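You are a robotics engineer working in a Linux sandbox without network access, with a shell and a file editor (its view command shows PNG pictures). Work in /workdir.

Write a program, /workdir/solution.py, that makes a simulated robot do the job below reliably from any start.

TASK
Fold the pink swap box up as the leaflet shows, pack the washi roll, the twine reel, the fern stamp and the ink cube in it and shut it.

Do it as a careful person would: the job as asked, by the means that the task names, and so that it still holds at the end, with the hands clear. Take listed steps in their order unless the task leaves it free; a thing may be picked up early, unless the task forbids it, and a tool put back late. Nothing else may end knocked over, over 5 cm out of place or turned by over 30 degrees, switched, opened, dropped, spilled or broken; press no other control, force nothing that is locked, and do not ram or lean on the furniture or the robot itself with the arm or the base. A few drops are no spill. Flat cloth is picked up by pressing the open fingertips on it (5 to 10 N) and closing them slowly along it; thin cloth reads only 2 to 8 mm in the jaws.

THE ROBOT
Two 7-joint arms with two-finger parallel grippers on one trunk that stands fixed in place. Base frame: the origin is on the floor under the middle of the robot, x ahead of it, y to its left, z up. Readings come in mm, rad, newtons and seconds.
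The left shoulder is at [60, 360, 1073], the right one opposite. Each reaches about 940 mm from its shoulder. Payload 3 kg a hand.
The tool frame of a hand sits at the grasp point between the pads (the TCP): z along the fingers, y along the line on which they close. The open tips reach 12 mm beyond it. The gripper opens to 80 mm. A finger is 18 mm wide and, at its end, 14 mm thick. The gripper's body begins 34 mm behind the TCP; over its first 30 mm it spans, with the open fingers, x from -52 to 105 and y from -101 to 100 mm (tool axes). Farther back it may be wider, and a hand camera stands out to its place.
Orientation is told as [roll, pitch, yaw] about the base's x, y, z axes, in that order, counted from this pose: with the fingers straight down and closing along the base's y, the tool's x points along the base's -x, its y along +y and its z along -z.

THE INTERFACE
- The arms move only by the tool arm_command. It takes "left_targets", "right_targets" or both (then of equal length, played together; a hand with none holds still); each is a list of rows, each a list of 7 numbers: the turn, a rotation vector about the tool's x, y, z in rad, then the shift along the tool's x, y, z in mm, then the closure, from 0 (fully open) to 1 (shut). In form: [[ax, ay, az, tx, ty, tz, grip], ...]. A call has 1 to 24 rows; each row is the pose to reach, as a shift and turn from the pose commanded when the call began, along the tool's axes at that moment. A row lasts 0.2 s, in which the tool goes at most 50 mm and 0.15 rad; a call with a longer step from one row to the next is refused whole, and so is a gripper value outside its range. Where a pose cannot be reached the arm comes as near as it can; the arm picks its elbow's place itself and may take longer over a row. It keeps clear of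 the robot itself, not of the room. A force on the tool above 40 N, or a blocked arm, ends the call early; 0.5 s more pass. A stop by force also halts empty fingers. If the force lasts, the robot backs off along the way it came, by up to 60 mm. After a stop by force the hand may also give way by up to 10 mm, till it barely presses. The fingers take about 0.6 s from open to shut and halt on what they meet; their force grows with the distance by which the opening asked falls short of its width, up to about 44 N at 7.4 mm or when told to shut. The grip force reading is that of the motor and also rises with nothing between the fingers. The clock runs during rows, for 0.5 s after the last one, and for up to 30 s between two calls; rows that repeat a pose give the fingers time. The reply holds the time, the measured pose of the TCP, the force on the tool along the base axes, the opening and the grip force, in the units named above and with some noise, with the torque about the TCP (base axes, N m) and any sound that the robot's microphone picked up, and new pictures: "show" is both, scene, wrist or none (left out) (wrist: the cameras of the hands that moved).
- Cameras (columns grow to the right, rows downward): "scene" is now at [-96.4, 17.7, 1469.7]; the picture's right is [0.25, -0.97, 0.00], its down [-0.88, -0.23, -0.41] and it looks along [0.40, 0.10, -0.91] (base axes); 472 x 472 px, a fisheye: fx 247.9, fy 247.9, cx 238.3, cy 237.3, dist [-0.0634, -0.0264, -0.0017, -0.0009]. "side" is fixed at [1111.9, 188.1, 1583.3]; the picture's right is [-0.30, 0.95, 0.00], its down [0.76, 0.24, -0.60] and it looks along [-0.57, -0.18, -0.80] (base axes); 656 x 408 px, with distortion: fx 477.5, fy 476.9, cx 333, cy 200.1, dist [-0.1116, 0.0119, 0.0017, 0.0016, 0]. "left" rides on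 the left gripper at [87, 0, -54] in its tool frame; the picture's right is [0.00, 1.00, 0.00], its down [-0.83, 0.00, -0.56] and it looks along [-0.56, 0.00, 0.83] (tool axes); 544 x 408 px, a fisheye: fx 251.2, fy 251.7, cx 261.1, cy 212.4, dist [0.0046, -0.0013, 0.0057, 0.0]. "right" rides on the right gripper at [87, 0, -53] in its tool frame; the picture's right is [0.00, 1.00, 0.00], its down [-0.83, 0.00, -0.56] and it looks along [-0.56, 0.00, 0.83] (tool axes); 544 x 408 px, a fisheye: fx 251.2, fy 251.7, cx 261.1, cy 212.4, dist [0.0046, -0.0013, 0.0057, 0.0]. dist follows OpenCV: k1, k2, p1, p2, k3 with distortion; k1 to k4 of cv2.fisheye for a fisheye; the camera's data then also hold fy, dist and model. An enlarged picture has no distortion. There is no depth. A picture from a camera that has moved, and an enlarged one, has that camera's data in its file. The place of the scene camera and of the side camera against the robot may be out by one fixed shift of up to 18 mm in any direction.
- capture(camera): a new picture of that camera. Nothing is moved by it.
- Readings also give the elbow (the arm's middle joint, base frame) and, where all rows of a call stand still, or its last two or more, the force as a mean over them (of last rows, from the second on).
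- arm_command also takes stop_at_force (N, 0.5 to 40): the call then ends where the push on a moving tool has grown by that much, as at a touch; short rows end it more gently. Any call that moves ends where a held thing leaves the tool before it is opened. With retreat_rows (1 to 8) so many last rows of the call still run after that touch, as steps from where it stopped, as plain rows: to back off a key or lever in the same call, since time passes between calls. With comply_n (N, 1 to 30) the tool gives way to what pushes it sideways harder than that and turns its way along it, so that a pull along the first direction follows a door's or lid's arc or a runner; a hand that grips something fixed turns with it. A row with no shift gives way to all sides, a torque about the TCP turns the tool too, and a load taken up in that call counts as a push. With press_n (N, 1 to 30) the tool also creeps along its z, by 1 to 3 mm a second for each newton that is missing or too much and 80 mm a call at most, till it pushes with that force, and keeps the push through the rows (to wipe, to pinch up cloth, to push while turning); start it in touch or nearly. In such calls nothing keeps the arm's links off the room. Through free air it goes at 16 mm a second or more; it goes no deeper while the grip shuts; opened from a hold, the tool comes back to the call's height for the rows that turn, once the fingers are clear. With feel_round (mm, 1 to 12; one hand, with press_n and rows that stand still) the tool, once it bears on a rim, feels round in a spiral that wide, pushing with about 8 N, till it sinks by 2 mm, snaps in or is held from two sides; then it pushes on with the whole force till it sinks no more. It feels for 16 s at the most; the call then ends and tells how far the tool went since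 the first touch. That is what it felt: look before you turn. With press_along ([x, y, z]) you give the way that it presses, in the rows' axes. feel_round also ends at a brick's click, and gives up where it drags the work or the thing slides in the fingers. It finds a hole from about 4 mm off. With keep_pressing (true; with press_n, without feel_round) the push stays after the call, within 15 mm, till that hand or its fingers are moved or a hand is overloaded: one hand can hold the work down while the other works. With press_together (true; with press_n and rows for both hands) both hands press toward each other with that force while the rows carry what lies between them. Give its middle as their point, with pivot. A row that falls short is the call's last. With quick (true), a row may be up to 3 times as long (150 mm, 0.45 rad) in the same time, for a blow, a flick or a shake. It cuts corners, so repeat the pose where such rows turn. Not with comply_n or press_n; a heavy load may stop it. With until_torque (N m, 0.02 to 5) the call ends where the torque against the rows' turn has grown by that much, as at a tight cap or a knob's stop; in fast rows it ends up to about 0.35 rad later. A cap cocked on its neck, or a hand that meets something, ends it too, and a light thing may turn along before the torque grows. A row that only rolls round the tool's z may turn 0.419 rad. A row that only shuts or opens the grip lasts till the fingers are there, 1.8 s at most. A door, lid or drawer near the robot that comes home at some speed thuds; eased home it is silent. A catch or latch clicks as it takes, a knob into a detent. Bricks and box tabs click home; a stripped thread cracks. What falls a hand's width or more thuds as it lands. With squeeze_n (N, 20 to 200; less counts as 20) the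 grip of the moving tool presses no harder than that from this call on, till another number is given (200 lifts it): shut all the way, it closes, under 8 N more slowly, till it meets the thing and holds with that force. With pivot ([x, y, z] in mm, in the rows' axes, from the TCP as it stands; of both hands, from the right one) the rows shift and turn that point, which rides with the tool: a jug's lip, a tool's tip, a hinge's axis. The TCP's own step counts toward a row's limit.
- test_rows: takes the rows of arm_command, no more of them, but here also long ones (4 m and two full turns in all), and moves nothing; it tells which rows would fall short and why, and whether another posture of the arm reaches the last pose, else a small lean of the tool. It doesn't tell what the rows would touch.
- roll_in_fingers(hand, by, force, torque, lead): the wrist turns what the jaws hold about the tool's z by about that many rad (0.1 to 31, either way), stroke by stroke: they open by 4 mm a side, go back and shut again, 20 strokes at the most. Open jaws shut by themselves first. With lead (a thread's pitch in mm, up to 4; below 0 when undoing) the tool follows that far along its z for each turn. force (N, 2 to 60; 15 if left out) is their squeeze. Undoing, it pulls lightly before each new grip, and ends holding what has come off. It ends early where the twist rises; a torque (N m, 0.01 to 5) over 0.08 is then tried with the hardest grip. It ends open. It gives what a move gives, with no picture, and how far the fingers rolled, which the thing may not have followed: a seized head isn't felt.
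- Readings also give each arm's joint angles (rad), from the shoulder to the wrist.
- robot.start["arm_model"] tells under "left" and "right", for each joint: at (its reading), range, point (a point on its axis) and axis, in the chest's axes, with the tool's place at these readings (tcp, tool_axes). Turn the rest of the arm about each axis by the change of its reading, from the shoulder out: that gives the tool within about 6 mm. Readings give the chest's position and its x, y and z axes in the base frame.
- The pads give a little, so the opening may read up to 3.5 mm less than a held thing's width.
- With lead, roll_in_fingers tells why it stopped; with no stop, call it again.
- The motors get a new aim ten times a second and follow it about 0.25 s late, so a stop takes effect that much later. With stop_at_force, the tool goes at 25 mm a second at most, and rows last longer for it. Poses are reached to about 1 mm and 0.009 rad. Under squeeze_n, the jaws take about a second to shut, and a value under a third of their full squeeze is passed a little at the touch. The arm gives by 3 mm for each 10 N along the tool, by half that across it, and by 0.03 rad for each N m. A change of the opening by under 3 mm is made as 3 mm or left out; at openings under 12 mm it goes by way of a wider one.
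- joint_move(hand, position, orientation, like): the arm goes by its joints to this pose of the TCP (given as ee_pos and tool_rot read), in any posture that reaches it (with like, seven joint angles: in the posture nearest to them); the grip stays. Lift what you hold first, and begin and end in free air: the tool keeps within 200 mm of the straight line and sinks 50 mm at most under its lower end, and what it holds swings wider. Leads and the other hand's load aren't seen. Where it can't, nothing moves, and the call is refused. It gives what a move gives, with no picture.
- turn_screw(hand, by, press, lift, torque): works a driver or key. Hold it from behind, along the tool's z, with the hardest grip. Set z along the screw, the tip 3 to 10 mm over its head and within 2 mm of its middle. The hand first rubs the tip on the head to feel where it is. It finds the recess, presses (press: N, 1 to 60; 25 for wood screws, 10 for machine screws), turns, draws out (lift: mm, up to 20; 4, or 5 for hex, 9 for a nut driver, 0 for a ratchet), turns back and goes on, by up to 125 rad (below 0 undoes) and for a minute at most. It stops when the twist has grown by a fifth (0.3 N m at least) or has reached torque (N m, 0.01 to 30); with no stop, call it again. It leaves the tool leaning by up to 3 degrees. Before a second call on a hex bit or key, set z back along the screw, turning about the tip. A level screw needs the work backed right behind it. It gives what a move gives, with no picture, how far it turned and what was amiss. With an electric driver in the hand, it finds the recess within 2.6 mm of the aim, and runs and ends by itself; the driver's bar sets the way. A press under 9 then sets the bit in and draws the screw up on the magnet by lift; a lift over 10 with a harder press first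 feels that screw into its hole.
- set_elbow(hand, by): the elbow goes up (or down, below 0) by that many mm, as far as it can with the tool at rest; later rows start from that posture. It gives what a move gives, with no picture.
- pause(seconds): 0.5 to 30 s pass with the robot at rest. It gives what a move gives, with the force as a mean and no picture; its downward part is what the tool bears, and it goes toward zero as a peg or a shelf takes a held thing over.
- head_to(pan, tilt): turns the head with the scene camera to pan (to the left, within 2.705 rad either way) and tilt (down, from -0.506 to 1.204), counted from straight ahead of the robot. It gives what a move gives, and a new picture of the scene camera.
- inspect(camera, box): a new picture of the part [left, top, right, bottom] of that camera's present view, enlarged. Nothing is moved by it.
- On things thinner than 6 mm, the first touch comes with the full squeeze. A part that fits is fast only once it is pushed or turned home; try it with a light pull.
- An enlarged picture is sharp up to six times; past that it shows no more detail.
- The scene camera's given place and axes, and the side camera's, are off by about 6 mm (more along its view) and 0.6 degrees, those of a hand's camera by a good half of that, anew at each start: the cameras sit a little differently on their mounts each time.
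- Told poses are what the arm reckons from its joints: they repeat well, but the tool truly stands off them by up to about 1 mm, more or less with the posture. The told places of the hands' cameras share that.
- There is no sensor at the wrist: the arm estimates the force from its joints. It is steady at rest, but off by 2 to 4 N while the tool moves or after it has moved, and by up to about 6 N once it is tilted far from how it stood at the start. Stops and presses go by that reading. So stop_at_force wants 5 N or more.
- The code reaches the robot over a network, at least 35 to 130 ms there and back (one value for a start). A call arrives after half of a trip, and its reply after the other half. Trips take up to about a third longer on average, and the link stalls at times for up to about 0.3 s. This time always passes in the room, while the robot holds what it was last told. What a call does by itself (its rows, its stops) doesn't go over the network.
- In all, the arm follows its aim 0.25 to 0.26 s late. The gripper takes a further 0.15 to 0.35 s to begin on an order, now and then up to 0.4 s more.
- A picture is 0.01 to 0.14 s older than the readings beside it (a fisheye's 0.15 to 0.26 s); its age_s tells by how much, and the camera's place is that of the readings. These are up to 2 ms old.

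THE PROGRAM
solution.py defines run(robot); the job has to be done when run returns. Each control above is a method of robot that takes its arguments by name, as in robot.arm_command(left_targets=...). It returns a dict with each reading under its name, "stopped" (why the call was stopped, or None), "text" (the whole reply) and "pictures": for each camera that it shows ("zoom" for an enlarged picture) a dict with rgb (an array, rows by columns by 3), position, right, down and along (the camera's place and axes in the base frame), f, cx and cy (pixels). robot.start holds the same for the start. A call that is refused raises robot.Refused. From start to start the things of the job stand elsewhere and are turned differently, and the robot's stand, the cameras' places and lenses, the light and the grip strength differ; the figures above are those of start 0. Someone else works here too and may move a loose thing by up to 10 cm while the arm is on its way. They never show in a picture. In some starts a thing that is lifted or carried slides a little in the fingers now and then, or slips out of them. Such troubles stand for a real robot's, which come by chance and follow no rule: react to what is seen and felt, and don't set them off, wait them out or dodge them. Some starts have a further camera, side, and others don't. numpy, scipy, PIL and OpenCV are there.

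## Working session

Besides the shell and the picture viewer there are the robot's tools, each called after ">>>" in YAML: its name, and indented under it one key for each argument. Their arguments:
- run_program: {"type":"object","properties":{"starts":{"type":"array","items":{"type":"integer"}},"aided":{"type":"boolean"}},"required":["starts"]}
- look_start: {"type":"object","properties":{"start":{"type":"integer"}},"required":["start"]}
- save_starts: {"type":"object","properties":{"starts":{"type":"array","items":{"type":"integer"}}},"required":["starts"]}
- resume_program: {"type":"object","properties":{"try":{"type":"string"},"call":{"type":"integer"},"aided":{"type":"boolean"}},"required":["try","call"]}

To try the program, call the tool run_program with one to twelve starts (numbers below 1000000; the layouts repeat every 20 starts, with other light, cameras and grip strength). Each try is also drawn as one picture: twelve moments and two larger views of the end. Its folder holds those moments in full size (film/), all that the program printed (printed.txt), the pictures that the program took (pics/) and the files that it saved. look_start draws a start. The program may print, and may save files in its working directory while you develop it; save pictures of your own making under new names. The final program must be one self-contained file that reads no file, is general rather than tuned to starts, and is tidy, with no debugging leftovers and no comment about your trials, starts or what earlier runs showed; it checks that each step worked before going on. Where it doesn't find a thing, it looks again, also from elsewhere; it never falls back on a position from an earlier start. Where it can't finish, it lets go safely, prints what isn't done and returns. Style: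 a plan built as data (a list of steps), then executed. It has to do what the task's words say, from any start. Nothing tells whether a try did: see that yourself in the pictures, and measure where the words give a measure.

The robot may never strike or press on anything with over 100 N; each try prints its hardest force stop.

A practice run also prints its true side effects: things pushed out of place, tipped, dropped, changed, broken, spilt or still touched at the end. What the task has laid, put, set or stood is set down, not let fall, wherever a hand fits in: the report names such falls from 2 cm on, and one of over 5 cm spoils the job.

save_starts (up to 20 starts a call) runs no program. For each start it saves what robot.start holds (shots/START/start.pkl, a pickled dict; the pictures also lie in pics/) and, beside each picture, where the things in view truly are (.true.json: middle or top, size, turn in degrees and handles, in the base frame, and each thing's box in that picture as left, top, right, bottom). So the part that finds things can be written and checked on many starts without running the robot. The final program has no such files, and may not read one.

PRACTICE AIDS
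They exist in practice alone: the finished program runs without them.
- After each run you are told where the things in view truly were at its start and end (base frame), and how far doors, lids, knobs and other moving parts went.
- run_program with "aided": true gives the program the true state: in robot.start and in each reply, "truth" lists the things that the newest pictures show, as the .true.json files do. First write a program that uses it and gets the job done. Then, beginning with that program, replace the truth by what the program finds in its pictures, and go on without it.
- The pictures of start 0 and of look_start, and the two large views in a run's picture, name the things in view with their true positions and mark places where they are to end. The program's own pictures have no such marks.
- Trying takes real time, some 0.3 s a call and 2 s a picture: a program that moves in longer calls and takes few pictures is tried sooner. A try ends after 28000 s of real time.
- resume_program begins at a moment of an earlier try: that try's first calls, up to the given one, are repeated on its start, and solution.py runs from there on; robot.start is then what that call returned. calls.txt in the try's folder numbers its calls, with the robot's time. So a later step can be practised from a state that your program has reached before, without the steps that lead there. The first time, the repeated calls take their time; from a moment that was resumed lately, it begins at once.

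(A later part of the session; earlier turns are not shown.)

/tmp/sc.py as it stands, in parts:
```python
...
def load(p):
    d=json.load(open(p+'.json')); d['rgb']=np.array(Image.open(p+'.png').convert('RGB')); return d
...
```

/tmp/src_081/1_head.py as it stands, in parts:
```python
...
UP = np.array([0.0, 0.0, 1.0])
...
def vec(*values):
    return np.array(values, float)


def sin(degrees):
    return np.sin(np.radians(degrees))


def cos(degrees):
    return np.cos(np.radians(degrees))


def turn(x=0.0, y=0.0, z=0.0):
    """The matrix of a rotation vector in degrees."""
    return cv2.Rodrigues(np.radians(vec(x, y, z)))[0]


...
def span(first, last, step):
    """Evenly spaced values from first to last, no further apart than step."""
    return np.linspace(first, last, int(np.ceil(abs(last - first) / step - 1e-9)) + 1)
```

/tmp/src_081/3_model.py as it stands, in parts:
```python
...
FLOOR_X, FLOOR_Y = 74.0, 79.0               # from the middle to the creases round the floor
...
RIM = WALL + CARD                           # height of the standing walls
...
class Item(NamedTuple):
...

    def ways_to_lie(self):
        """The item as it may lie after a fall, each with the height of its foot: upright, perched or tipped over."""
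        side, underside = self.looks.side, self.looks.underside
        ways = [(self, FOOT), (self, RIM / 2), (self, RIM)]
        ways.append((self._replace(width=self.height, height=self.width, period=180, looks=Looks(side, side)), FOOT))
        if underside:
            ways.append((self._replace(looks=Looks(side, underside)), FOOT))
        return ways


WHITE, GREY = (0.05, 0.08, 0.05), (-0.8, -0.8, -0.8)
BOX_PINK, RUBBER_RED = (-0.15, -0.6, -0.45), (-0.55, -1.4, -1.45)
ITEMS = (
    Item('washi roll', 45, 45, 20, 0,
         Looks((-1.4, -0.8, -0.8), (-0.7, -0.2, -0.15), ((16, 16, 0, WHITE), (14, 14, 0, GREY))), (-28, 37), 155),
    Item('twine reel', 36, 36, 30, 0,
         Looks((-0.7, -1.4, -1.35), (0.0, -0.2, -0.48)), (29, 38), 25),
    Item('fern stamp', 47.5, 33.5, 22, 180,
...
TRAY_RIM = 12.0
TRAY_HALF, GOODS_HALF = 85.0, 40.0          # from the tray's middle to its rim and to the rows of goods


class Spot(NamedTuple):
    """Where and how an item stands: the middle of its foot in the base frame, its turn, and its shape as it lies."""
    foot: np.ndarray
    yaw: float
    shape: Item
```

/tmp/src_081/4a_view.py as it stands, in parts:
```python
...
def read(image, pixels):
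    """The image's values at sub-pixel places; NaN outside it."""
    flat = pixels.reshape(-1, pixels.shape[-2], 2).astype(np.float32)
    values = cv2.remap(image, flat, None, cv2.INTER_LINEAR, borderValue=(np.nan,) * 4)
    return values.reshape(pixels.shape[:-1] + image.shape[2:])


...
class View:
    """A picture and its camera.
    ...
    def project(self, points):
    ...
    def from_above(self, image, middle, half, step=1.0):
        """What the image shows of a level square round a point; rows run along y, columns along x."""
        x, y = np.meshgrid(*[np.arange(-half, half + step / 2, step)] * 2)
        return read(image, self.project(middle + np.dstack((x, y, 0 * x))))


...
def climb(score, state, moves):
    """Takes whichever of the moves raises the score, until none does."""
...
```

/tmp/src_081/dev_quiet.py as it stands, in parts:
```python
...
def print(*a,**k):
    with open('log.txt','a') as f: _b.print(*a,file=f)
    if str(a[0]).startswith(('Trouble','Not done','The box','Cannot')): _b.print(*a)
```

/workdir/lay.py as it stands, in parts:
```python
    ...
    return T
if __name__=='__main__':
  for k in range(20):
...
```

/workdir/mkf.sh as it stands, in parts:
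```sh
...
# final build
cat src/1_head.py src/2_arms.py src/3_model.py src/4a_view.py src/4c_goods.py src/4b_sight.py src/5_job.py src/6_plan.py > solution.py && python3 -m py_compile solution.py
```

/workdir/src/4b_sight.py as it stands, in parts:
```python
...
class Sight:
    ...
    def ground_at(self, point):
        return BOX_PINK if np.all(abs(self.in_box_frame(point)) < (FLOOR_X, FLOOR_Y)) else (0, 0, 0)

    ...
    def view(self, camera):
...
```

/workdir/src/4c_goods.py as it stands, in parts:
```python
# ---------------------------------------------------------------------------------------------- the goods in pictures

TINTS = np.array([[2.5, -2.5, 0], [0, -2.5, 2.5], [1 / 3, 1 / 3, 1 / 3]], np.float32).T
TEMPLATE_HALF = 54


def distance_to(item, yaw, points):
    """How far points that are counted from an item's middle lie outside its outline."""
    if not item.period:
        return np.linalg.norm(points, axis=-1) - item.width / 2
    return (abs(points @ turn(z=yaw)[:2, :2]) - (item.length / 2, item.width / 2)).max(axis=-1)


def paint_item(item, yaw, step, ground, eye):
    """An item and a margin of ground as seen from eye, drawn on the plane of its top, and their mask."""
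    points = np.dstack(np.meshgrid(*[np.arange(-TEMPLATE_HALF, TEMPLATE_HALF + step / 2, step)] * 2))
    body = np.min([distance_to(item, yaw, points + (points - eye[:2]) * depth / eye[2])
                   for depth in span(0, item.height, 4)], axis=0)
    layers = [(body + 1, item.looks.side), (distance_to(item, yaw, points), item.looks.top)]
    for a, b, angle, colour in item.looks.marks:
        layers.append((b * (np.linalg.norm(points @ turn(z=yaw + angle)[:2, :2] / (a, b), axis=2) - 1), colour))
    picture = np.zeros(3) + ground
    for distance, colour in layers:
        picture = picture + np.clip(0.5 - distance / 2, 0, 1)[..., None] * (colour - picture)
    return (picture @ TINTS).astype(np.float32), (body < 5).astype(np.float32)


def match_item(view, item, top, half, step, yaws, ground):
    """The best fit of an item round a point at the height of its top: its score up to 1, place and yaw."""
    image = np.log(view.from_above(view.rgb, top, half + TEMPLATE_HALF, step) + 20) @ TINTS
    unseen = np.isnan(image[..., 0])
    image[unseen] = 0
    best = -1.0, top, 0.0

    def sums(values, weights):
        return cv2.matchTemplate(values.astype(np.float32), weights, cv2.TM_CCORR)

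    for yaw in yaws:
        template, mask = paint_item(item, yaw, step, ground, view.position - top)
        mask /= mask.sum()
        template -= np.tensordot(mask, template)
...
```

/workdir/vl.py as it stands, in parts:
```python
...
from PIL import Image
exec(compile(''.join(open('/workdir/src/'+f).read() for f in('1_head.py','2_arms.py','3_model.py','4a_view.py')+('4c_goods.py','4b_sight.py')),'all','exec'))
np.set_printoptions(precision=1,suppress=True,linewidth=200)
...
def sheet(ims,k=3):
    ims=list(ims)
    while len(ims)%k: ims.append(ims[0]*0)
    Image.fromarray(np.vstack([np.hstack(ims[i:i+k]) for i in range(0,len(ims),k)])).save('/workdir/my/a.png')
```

View /workdir/my/a.png

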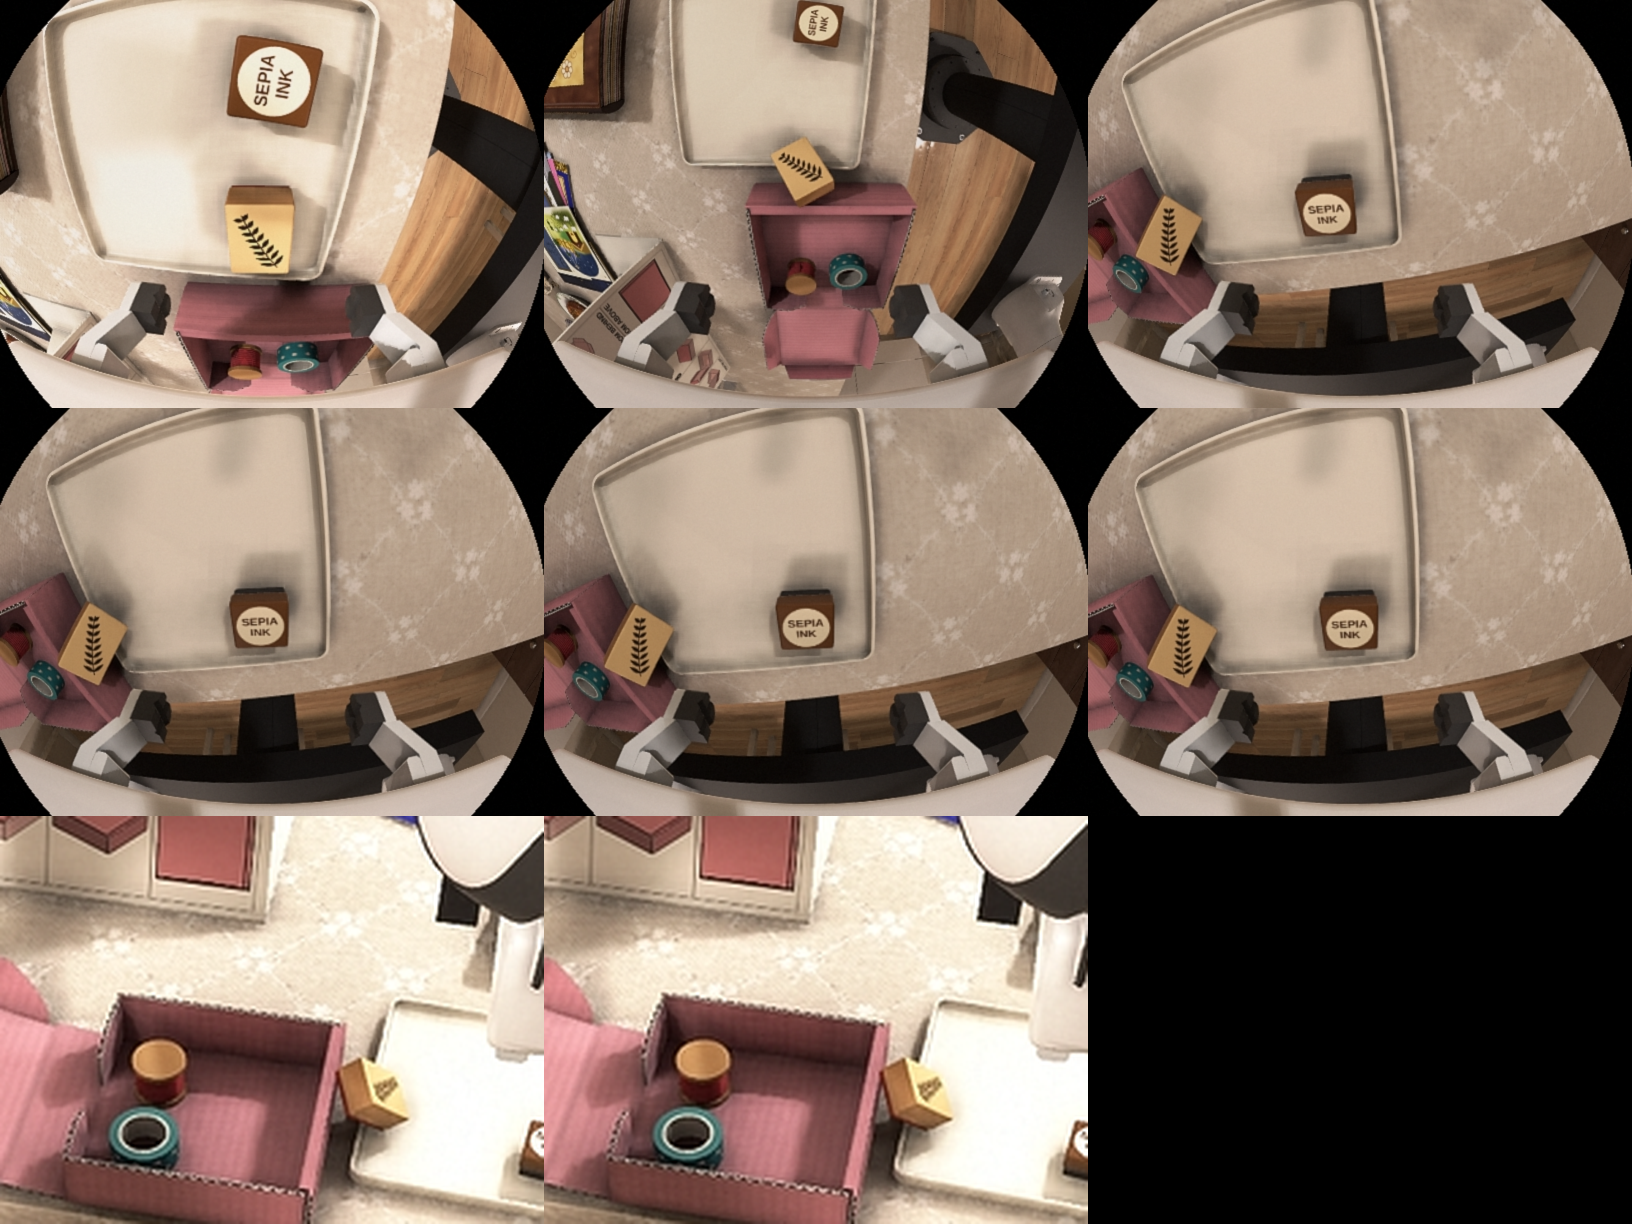

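```bash
cd /workdir; cat src/dev_drop.py mkdrop.sh src/dev_pack.py; python3 - <<'EOF'
import pickle,glob
for run in ('074','075','076','077'):
    last=None
    for f in sorted(glob.glob(f'runs/{run}_*/v*_goods.pkl')):
        d=pickle.load(open(f,'rb')); T=d['truth']
        odd={k:(T[k]['centre'],T[k].get('tilt'),T[k]['yaw']) for k in ('washi roll','twine reel','fern stamp','ink cube') if k in T and (T[k].get('tilt') or 0)>5}
        if odd and odd!=last: print(f[5:],d['half'],odd)
        last=odd
EOF
ls runs/073_start108268/pics | grep right.png | tail -22 | tr '\n' ' '
```

```text
# ---- development: let things fall on the way
import random as _r, os as _os
_r.seed(_os.urandom(8))
DROPS={it.name:2 for it in ITEMS}; NOW=[None]; STEPS=4; WALLP=0.5
_hov=hover_over
def hover_over(job,item):
    NOW[0]=item; _hov(job,item)
_m3=Arms.move
def m3(self,paths,step=45.0,swing=6.8,dwell=0,**k):
    it=NOW[0]
    if self.carrying and 'stop_at_force' not in k and DROPS[it.name]>0 and np.linalg.norm((paths['right'][-1].position-self.aim['right'].position)[:2])>30:
        DROPS[it.name]-=1
        rows=self._rows(paths,step,swing)['right']; job=CUR[0]; Y=[abs(job.sight.in_box_frame(p.position)[1]+76) for p in rows]; W=[i for i,y in enumerate(Y) if y<28]
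        n=_r.choice(W) if W and _r.random()<WALLP else _r.randrange(0,len(rows))
        rows=rows[:n]+[p._replace(width=self.opening('right')+7) for p in (rows+rows[-1:]*2)[n:n+3]]
        _m3(self,{'right':rows},99,99)
        self.pause(1)
        job=CUR[0]; at=job.sight.in_box_frame(self.aim['right'].position)
        F={}
        for cam in ('right','left'): F.update(things(self.robot.capture(camera=cam)))
        t=F.get(it.name)
        print('Trouble: DROP',it.name,'row',n,'at',at.round(),'->',t and (job.sight.in_box_frame(vec(*t['centre'])).round(),round(t['centre'][2]-760-it.height/2),t.get('tilt')))
        raise Trouble('left the tool')
    return _m3(self,paths,step,swing,dwell,**k)
Arms.move=m3

_co=carry_out
def carry_out(job,step):
    try: ok=_co(job,step)
    except Trouble as t: print('Cannot',t); job.let_go(); ok=False
    if not ok and step.name.startswith('pack'): print('Not done',step.name); return True
    return ok
#!/bin/bash
# mkdrop.sh RUN : dev build that resumes before packing and drops things; prints the call to resume at
r=$1
v=$(awk '/pack the washi roll/{f=1} f&&/goods/{exit} /^   v[0-9]+ \[/{v=$1} END{print v}' runs/$r/log.txt)
./mkr.py $r $v "pack the washi" && cat src/dev_drop.py >> solution.py
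t=$(grep -m1 "pack the twine" runs/$r/log.txt | cut -d' ' -f1)
echo $v; awk -v t=$t '$2<t-25 && $4=="inspect"{p=q; q=r; r=$1" "$2} END{print p"; "q"; "r}' runs/$r/calls.txt; grep "pack the washi" runs/$r/log.txt
STATIONS['flat']=Station(520,110,(122,125),182)
PLAN=[Step('drag',drag_blank,('flat',),check=Job.overhangs,tries=4),*(Step(f'pack the {item.name}', pack, (item,), check=Job.holds, tries=3) for item in ITEMS)]
_look=Job.look
def look(self,loose):
    if not self.packed and 'item' not in ''.join(TRACE[-12:]): _look(self,loose)
Job.look=look
074_start140/v100_goods.pkl 128 {'fern stamp': ([623.0, -16.0, 817.0], 6, -166.0)}
074_start140/v107_goods.pkl 128 {'fern stamp': ([623.0, -16.0, 817.0], 6, -166.0)}
074_start140/v110_goods.pkl 128 {'fern stamp': ([623.0, -16.0, 817.0], 6, -166.0)}
074_start140/v116_goods.pkl 128 {'fern stamp': ([623.0, -16.0, 817.0], 6, -166.0)}
074_start140/v120_goods.pkl 128 {'fern stamp': ([623.0, -16.0, 817.0], 6, -166.0)}
074_start140/v125_goods.pkl 128 {'fern stamp': ([623.0, -16.0, 817.0], 6, -166.0)}
074_start140/v134_goods.pkl 128 {'fern stamp': ([623.0, -16.0, 817.0], 6, -166.0)}
074_start140/v140_goods.pkl 128 {'fern stamp': ([623.0, -16.0, 817.0], 6, -166.0)}
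074_start140/v144_goods.pkl 128 {'fern stamp': ([623.0, -16.0, 817.0], 6, -166.0)}
074_start140/v150_goods.pkl 128 {'fern stamp': ([623.0, -16.0, 817.0], 6, -166.0)}
074_start140/v153_goods.pkl 128 {'fern stamp': ([623.0, -16.0, 817.0], 6, -166.0)}
074_start140/v162_goods.pkl 128 {'fern stamp': ([623.0, -16.0, 817.0], 6, -166.0)}
074_start140/v171_goods.pkl 128 {'fern stamp': ([623.0, -16.0, 817.0], 6, -166.0)}
074_start140/v25_goods.pkl 128 {'fern stamp': ([623.0, -16.0, 817.0], 6, -166.0)}
074_start140/v35_goods.pkl 128 {'fern stamp': ([623.0, -16.0, 817.0], 6, -166.0)}
074_start140/v44_goods.pkl 128 {'fern stamp': ([623.0, -16.0, 817.0], 6, -166.0)}
074_start140/v53_goods.pkl 128 {'fern stamp': ([623.0, -16.0, 817.0], 6, -166.0)}
074_start140/v62_goods.pkl 128 {'fern stamp': ([623.0, -16.0, 817.0], 6, -166.0)}
074_start140/v72_goods.pkl 128 {'fern stamp': ([623.0, -16.0, 817.0], 6, -166.0)}
074_start140/v81_goods.pkl 128 {'fern stamp': ([623.0, -16.0, 817.0], 6, -166.0)}
074_start140/v90_goods.pkl 128 {'fern stamp': ([623.0, -16.0, 817.0], 6, -166.0)}
074_start140/v98_goods.pkl 128 {'fern stamp': ([623.0, -16.0, 817.0], 6, -166.0)}
076_start140/v100_goods.pkl 128 {'fern stamp': ([647.0, -158.0, 779.0], 161, -115.0)}
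076_start140/v106_goods.pkl 128 {'fern stamp': ([647.0, -158.0, 779.0], 161, -115.0)}
076_start140/v110_goods.pkl 128 {'fern stamp': ([647.0, -158.0, 779.0], 161, -115.0)}
076_start140/v115_goods.pkl 128 {'fern stamp': ([647.0, -158.0, 779.0], 161, -115.0)}
076_start140/v120_goods.pkl 128 {'fern stamp': ([647.0, -158.0, 779.0], 161, -115.0)}
076_start140/v124_goods.pkl 128 {'fern stamp': ([647.0, -158.0, 779.0], 161, -115.0)}
076_start140/v133_goods.pkl 128 {'fern stamp': ([647.0, -158.0, 779.0], 161, -115.0)}
076_start140/v141_goods.pkl 0 {'fern stamp': ([647.0, -158.0, 779.0], 161, -115.0)}
076_start140/v143_goods.pkl 128 {'fern stamp': ([647.0, -158.0, 779.0], 161, -115.0)}
076_start140/v14_goods.pkl 128 {'twine reel': ([644.0, -189.0, 783.0], 16, -128.0)}
076_start140/v150_goods.pkl 0 {'fern stamp': ([647.0, -158.0, 779.0], 161, -115.0)}
076_start140/v152_goods.pkl 128 {'fern stamp': ([647.0, -158.0, 779.0], 161, -115.0)}
076_start140/v161_goods.pkl 128 {'fern stamp': ([647.0, -158.0, 779.0], 161, -115.0)}
076_start140/v170_goods.pkl 128 {'fern stamp': ([647.0, -158.0, 779.0], 161, -115.0)}
076_start140/v180_goods.pkl 128 {'fern stamp': ([647.0, -158.0, 779.0], 161, -115.0)}
076_start140/v189_goods.pkl 128 {'fern stamp': ([647.0, -158.0, 779.0], 161, -115.0)}
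076_start140/v190_goods.pkl 128 {'fern stamp': ([647.0, -158.0, 779.0], 161, -115.0)}
076_start140/v198_goods.pkl 128 {'fern stamp': ([647.0, -158.0, 779.0], 161, -115.0)}
076_start140/v200_goods.pkl 128 {'fern stamp': ([647.0, -158.0, 779.0], 161, -115.0)}
076_start140/v207_goods.pkl 128 {'fern stamp': ([647.0, -158.0, 779.0], 161, -115.0)}
076_start140/v22_goods.pkl 128 {'fern stamp': ([647.0, -158.0, 779.0], 161, -115.0)}
076_start140/v32_goods.pkl 128 {'fern stamp': ([647.0, -158.0, 779.0], 161, -115.0)}
076_start140/v41_goods.pkl 128 {'fern stamp': ([647.0, -158.0, 779.0], 161, -115.0)}
076_start140/v50_goods.pkl 128 {'fern stamp': ([647.0, -158.0, 779.0], 161, -115.0)}
076_start140/v59_goods.pkl 128 {'fern stamp': ([647.0, -158.0, 779.0], 161, -115.0)}
076_start140/v69_goods.pkl 128 {'fern stamp': ([647.0, -158.0, 779.0], 161, -115.0)}
076_start140/v78_goods.pkl 128 {'fern stamp': ([647.0, -158.0, 779.0], 161, -115.0)}
076_start140/v87_goods.pkl 128 {'fern stamp': ([647.0, -158.0, 779.0], 161, -115.0)}
076_start140/v96_goods.pkl 128 {'fern stamp': ([647.0, -158.0, 779.0], 161, -115.0)}
077_start140/v05_goods.pkl 128 {'washi roll': ([595.0, 1.0, 785.0], 90, 0.0)}
077_start140/v14_goods.pkl 0 {'washi roll': ([595.0, 1.0, 786.0], 90, 0.0)}
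077_start140/v16_goods.pkl 0 {'washi roll': ([595.0, -3.0, 786.0], 90, -1.0)}
077_start140/v18_goods.pkl 0 {'washi roll': ([596.0, -3.0, 786.0], 90, -1.0)}
077_start140/v20_goods.pkl 0 {'washi roll': ([596.0, -4.0, 786.0], 90, -1.0)}
077_start140/v21_goods.pkl 128 {'washi roll': ([570.0, -6.0, 785.0], 90, -177.0), 'twine reel': ([634.0, 12.0, 781.0], 90, 161.0)}
613_right.png 616_right.png 620_right.png 624_right.png 628_right.png 631_right.png 634_right.png 637_right.png 640_right.png 643_right.png 646_right.png 649_right.png 653_right.png 657_right.png 660_right.png 663_right.png 666_right.png 669_right.png 672_right.png 675_right.png 679_right.png 683_right.png 
```

```bash
cd /workdir; python3 - <<'EOF'
p='src/3_model.py'; s=open(p).read()
a=s.index("    def ways_to_lie(self):"); b=s.index("WHITE, GREY =")
s=s[:a].rstrip()+"\n\n\n"+s[b:]
s=s[:s.index("class Spot(NamedTuple):")]+'''COMPASS = np.column_stack((cos(np.arange(0, 360, 5)), sin(np.arange(0, 360, 5))))


class Spot(NamedTuple):
    """Where and how an item lies: its middle, and its own axes along length, width and height."""
    item: Item
    middle: np.ndarray
    axes: np.ndarray

    @property
    def hull(self):
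        """Points on its edges, counted from its middle."""
        outline = ((-1, -1), (-1, 1), (1, -1), (1, 1)) if self.item.period else COMPASS
        corners = np.array([(x, y, z) for x, y in outline for z in (-1, 1)])
        return corners * (self.item.length, self.item.width, self.item.height) / 2 @ self.axes.T

    def extent(self, *direction):
        return np.ptp(self.hull @ direction)

    @property
    def leans(self):
        """Whether it rests on none of its faces."""
        return 0.2 < abs(self.axes[2, 2]) < 0.98 or bool(self.item.period) and abs(self.axes[2]).max() < 0.98

    def gap_to(self, points):
        """How far points lie outside its outline as seen from above."""
        return ((points - self.middle[:2]) @ COMPASS.T - (self.hull[:, :2] @ COMPASS.T).max(axis=0)).max(axis=-1)

    def moved(self, shift=(0, 0, 0), rotation=np.eye(3)):
        return Spot(self.item, self.middle + shift, rotation @ self.axes)

'''
s=s.replace("TRAY_HALF, GOODS_HALF = 85.0, 40.0          # from the tray's middle to its rim and to the rows of goods\n\n\n","TRAY_HALF, GOODS_HALF = 85.0, 40.0          # from the tray's middle to its rim and to the rows of goods\n")
open(p,'w').write(s)
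open('src/4c_goods.py','w').write('''# ---------------------------------------------------------------------------------------------- the goods in pictures

TINTS = np.array([[2.5, -2.5, 0], [0, -2.5, 2.5], [1 / 3, 1 / 3, 1 / 3]], np.float32).T
TEMPLATE_HALF = 50


def distance_to(item, points):
    """How far points in an item's own axes lie outside the outline of its top."""
    x, y = points[..., 0], points[..., 1]
    if not item.period:
        return np.hypot(x, y) - item.width / 2
    return np.maximum(abs(x) - item.length / 2, abs(y) - item.width / 2)


def paint_item(spot, step, ground, eye):
    """An item and a margin of ground as seen from eye, drawn on the level of its middle, and their mask."""
    item, looks = spot.item, spot.item.looks
    x, y = np.meshgrid(*[np.arange(-TEMPLATE_HALF, TEMPLATE_HALF + step / 2, step)] * 2)
    points, eye = np.dstack((x, y, 0 * x)) @ spot.axes, (eye - spot.middle) @ spot.axes
    rays = (eye - points) / np.linalg.norm(eye - points, axis=2, keepdims=True)
    facing = 1 if eye[2] > 0 else -1
    near, far = ((side * item.height / 2 - points[..., 2:]) / (rays[..., 2:] + 1e-9) for side in (facing, -facing))
    passed = points + rays * np.linspace(np.clip(near, -45, 45), np.clip(far, -45, 45), 9)
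    body = np.maximum(distance_to(item, passed), abs(passed[..., 2]) - item.height / 2 - 9).min(axis=0)
    face, light = points + rays * near, facing * spot.axes[2, 2]
    printed = facing > 0 or not looks.underside
    layers = [(body + 1, vec(*looks.side) + 0.35 * (1 - light ** 2)),
              (distance_to(item, face), vec(*looks.top if printed else looks.underside) - 0.5 * (1 - light))]
    for a, b, angle, colour in looks.marks if printed else ():
        distance = b * (np.linalg.norm(face @ turn(z=angle)[:, :2] / (a, b), axis=2) - 1)
        layers.append((distance, vec(*colour) - 0.5 * (1 - light)))
    picture = np.zeros(3) + ground
    for distance, colour in layers:
        picture = picture + np.clip(0.5 - distance / 2, 0, 1)[..., None] * (colour - picture)
    return (picture @ TINTS).astype(np.float32), (body < 5).astype(np.float32)


def match_item(view, guess, turns, half, step, ground_at):
    """The best fit of an item, turned in one of these ways, within half of a guess: its score up to 1, and its spot."""
    image = np.log(view.from_above(view.rgb, guess.middle, half + TEMPLATE_HALF, step) + 20) @ TINTS
    unseen = np.isnan(image[..., 0])
    image[unseen] = 0
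    best = -1.0, guess

    def sums(values, weights):
        return cv2.matchTemplate(values.astype(np.float32), weights, cv2.TM_CCORR)

    for rotation in turns:
        template, mask = paint_item(guess.moved(rotation=rotation), step, ground_at(guess.middle), view.position)
        mask /= mask.sum()
        template -= np.tensordot(mask, template)
        variance = sums((image ** 2).sum(axis=2), mask) - sum(sums(image[..., k], mask) ** 2 for k in range(3))
        score = 2 * sums(image, template * mask[..., None]) / (variance + np.tensordot(mask, template ** 2).sum())
        score[sums(unseen, mask) > 0.08] = -1
        _, value, _, place = cv2.minMaxLoc(score)
        if value > best[0]:
            best = value, guess.moved(vec(*vec(*place) * step - half, 0), rotation)
    return best


def best_of(fits):
    return max(fits, key=lambda fit: fit[0])


def find_upright(view, item, level, middle, half, ground_at):
    """The score and the spot of an item that stands on a level, within about half of a point."""
    tiles = np.arange(-(half // 64), half // 64 + 1) * 64
    guess = Spot(item, vec(*middle[:2], level + item.height / 2), np.eye(3))
    coarse = [turn(z=yaw) for yaw in np.arange(0, item.period or 1, 15)]
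    fine = [turn(z=yaw) for yaw in (span(-12, 12, 1.5) if item.period else [0])]
    _, spot = best_of(match_item(view, guess.moved((x, y, 0)), coarse, 36, 2, ground_at) for x in tiles for y in tiles)
    return match_item(view, spot, fine, 5, 0.5, ground_at)


def find_fallen(view, item, level, middle, half, ground_at):
    """Likewise for an item that may lean, lie on any of its faces or rest on something."""
    tilts = [turn(z=heading) @ turn(x=tilt) for tilt in span(0, 180 if item.looks.underside else 90, 30)
             for heading in np.linspace(0, 360, max(1, round(12 * sin(tilt))), endpoint=False)]
    turns = [tilt @ turn(z=yaw) for tilt in tilts for yaw in np.arange(0, item.period or 1, 30)]
    guess = Spot(item, vec(*middle[:2], level + RIM / 2), np.eye(3))
    _, spot = match_item(view, guess, turns, half + 36, 2, ground_at)
    guess = guess._replace(middle=spot.middle)
    up_the_sight = (view.position - guess.middle) / (view.position - guess.middle)[2]

    def fit(rotation, numbers):
        spot = guess.moved(numbers[3] * up_the_sight, turn(*numbers[:3]) @ rotation)
        above = spot.middle[2] - spot.extent(*UP) / 2 - level
        return match_item(view, spot, [np.eye(3)], 12, 2, ground_at) if -3 < above < RIM else (-1 - abs(above), spot)

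    def refine(rotation):
        moves = [unit * size for size in (10, 4) for unit in np.eye(4)]
        return fit(rotation, climb(lambda numbers: fit(rotation, numbers)[0], np.zeros(4), moves))

    return best_of(map(refine, sorted(turns, key=lambda rotation: -fit(rotation, vec(0, 0, 0, 4))[0])[:5]))

''')
EOF
cat > /tmp/ef.py <<'EOF'
import sys,json
exec(open('/workdir/vl.py').read().replace(",'4b_sight.py'",","))
I={i.name:i for i in ITEMS}
def pic(path):
    j=json.load(open(path+'.json')); j['rgb']=np.array(Image.open(path+'.png').convert('RGB')); return View(j,'right',np.zeros(6))
def show(v,sp,h=45):
    im=cv2.resize(np.nan_to_num(v.rgb).astype(np.uint8),None,fx=3,fy=3,interpolation=cv2.INTER_CUBIC)
    for p in v.project(sp.middle+sp.hull): cv2.circle(im,tuple(np.round((p+.5)*3-.5).astype(int).tolist()),2,(0,255,0),-1)
    c=v.project(sp.middle[None])[0]*3; r=int(3*h*251/np.linalg.norm(v.position-sp.middle))
    return cv2.resize(cv2.getRectSubPix(im,(2*r,2*r),(float(c[0]),float(c[1]))),(220,220))
def cases():
    for run,ns,name in (('074',(25,35,44),'fern stamp'),('076',(14,),'twine reel'),('076',(22,141,143,150),'fern stamp'),('077',(5,14,16,21),'washi roll'),('077',(21,),'twine reel')):
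        for n in ns:
            d=load(run,n); t=d['truth'][name]
            yield f'{run}/{n}',View(*d['views'][-1]),name,vec(*t['centre']),t['tilt'],d['place'],{k:vec(*x['centre']) for k,x in d['truth'].items() if k in I and k!=name}
    for n in (573,576,600,608): yield f'344494/{n}',pic(f'/workdir/runs/081_start344494/pics/{n}_right'),'fern stamp',vec(559,35,792),35,vec(533,140,0),{'ink cube':vec(548,-85,774),'washi roll':vec(505,176,773),'twine reel':vec(563,179,778)}
def ground(place):
    return lambda p: BOX_PINK if np.all(abs((p[:2]-place[:2])@turn(z=place[2])[:2,:2])<(FLOOR_X,FLOOR_Y)) else (0,0,0)
if __name__=='__main__':
    ims=[]
    for tag,v,name,c,tilt,place,others in cases():
        t=time.time(); s0,u=find_upright(v,I[name],763.5,c+(15,-25,0),64,ground(place)); t0=time.time()-t
        s,sp=find_fallen(v,I[name],763.5,c+(15,-25,0),64,ground(place))
        print(tag,name,'dist %.0f'%np.linalg.norm(v.position-c),'up %.2f'%s0,(u.middle-c),'| %.2f'%s,sp.middle-c,'tilt %.0f (%d)'%(np.degrees(np.arccos(sp.axes[2,2])),tilt),'%.1f %.1fs'%(t0,time.time()-t-t0)); ims.append(show(v,sp))
    sheet(ims,6)
EOF
python3 /tmp/ef.py
```

```text
074/25 fern stamp dist 199 up 0.59 [-12.   25.5 -42.5] | 0.51 [-13.   77.  -30.4] tilt 146 (6) 0.8 2.5s
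074/35 fern stamp dist 412 up 0.51 [ -2.   80.  -42.5] | 0.56 [ 5.6  5.4 -2.4] tilt 16 (6) 0.8 2.7s
074/44 fern stamp dist 413 up 0.49 [ -2.5  80.  -42.5] | 0.58 [ 3.8  5.3 -2.4] tilt 17 (6) 0.8 2.7s
076/14 twine reel dist 205 up 0.81 [-2.  -1.  -4.5] | 0.86 [-2.9  1.6 -0.4] tilt 14 (16) 0.1 0.9s
076/22 fern stamp dist 223 up 0.22 [-1.5  9.  -4.5] | 0.92 [-2.2 -1.7  3.6] tilt 156 (161) 0.8 2.3s
076/141 fern stamp dist 254 up 0.48 [ -64.  -125.    -4.5] | 0.83 [ -6.2 -11.7   3.6] tilt 162 (161) 0.7 2.3s
076/143 fern stamp dist 319 up 0.44 [ -61.5 -125.5   -4.5] | 0.88 [-1.4 -4.5  1.6] tilt 160 (161) 0.7 2.4s
076/150 fern stamp dist 253 up 0.48 [ -64.5 -125.    -4.5] | 0.83 [ -6.2 -11.8   3.6] tilt 162 (161) 0.8 2.4s
077/5 washi roll dist 219 up 0.30 [ 10.   27.5 -11.5] | 0.80 [-1.   7.   1.6] tilt 114 (90) 0.1 0.8s
077/14 washi roll dist 151 up 0.37 [-55.    1.  -12.5] | 0.82 [-1.   1.   0.6] tilt 94 (90) 0.1 0.8s
077/16 washi roll dist 150 up 0.36 [-54.    0.5 -12.5] | 0.83 [-1.   1.   0.6] tilt 86 (90) 0.1 0.8s
077/21 washi roll dist 220 up 0.29 [-15.5  25.5 -11.5] | 0.78 [-1.   7.   1.6] tilt 106 (90) 0.1 0.9s
077/21 twine reel dist 225 up 0.43 [ 2.  28.5 -2.5] | 0.56 [20.7 57.4  7.6] tilt 55 (90) 0.1 0.9s
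344494/573 fern stamp dist 211 up 0.35 [  5.   -2.5 -17.5] | 0.64 [46.5 50.5 34.6] tilt 95 (35) 0.8 2.6s
344494/576 fern stamp dist 366 up 0.58 [ -18.5 -114.   -17.5] | 0.62 [ -11.  -123.    -5.4] tilt 12 (35) 0.8 2.5s
344494/600 fern stamp dist 201 up 0.48 [ -20.5 -116.5  -17.5] | 0.59 [ -16.3 -116.8  -13.4] tilt 12 (35) 0.8 2.8s
344494/608 fern stamp dist 193 up 0.46 [ -21.  -117.   -17.5] | 0.58 [ -11.5 -117.3   -3.4] tilt 16 (35) 0.8 2.9s
```

View /workdir/my/a.png

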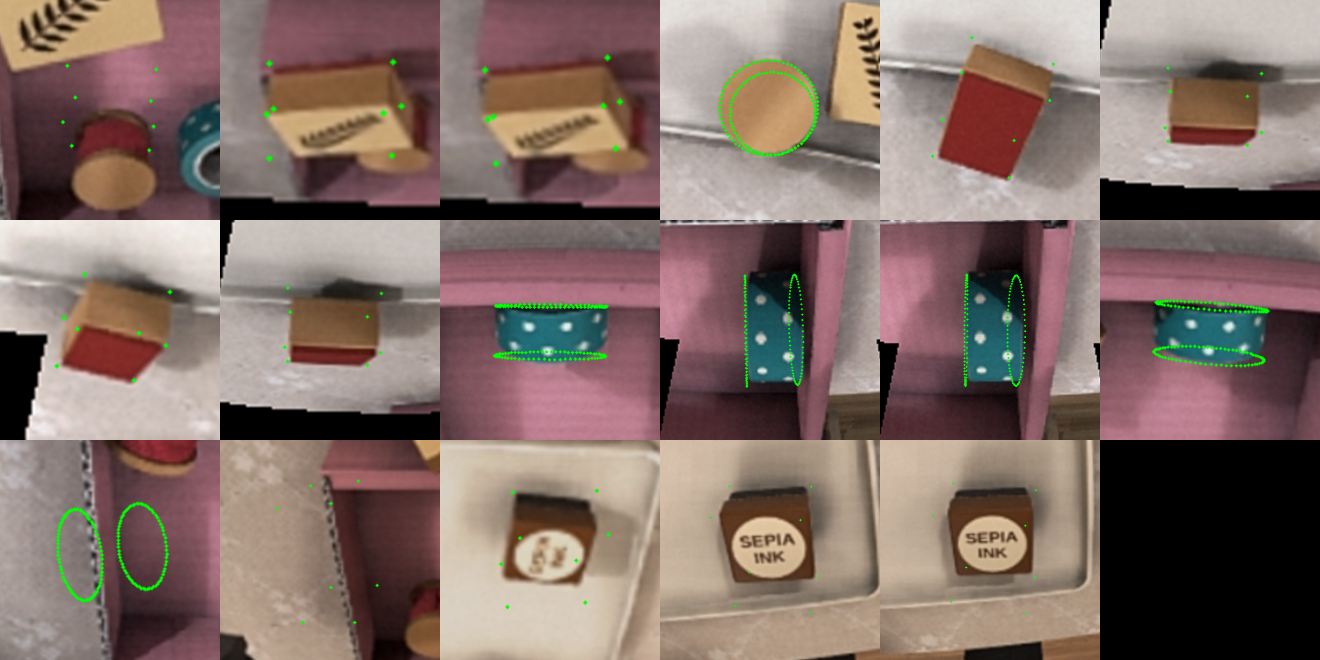

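```bash
cd /workdir; cmp solution.py /tmp/solution_081.py && echo same; wc -l solution.py src/*; ls
```

```text
same
  1755 solution.py
    53 src/1_head.py
   185 src/2_arms.py
   123 src/3_model.py
   264 src/4a_view.py
   218 src/4b_sight.py
    95 src/4c_goods.py
   760 src/5_job.py
   103 src/6_plan.py
    33 src/dev_drop.py
    71 src/dev_log.py
     6 src/dev_pack.py
     4 src/dev_quiet.py
    61 src/dev_sight.py
    24 src/dev_tail.py
  3755 total
__pycache__
arm.py
fake.py
lay.py
lib0.py
lib1.py
mk.sh
mkd.sh
mkdrop.sh
mkf.sh
mkr.py
my
pics
pp.sh
pr.sh
runs
sheet.py
shots
solution.py
src
srch.py
srch2.py
srch3.py
start0
steps1.py
steps2.py
steps3.py
steps4.py
steps5.py
steps6.py
t1.py
t2.py
viz.py
vl.py
vs.py
```

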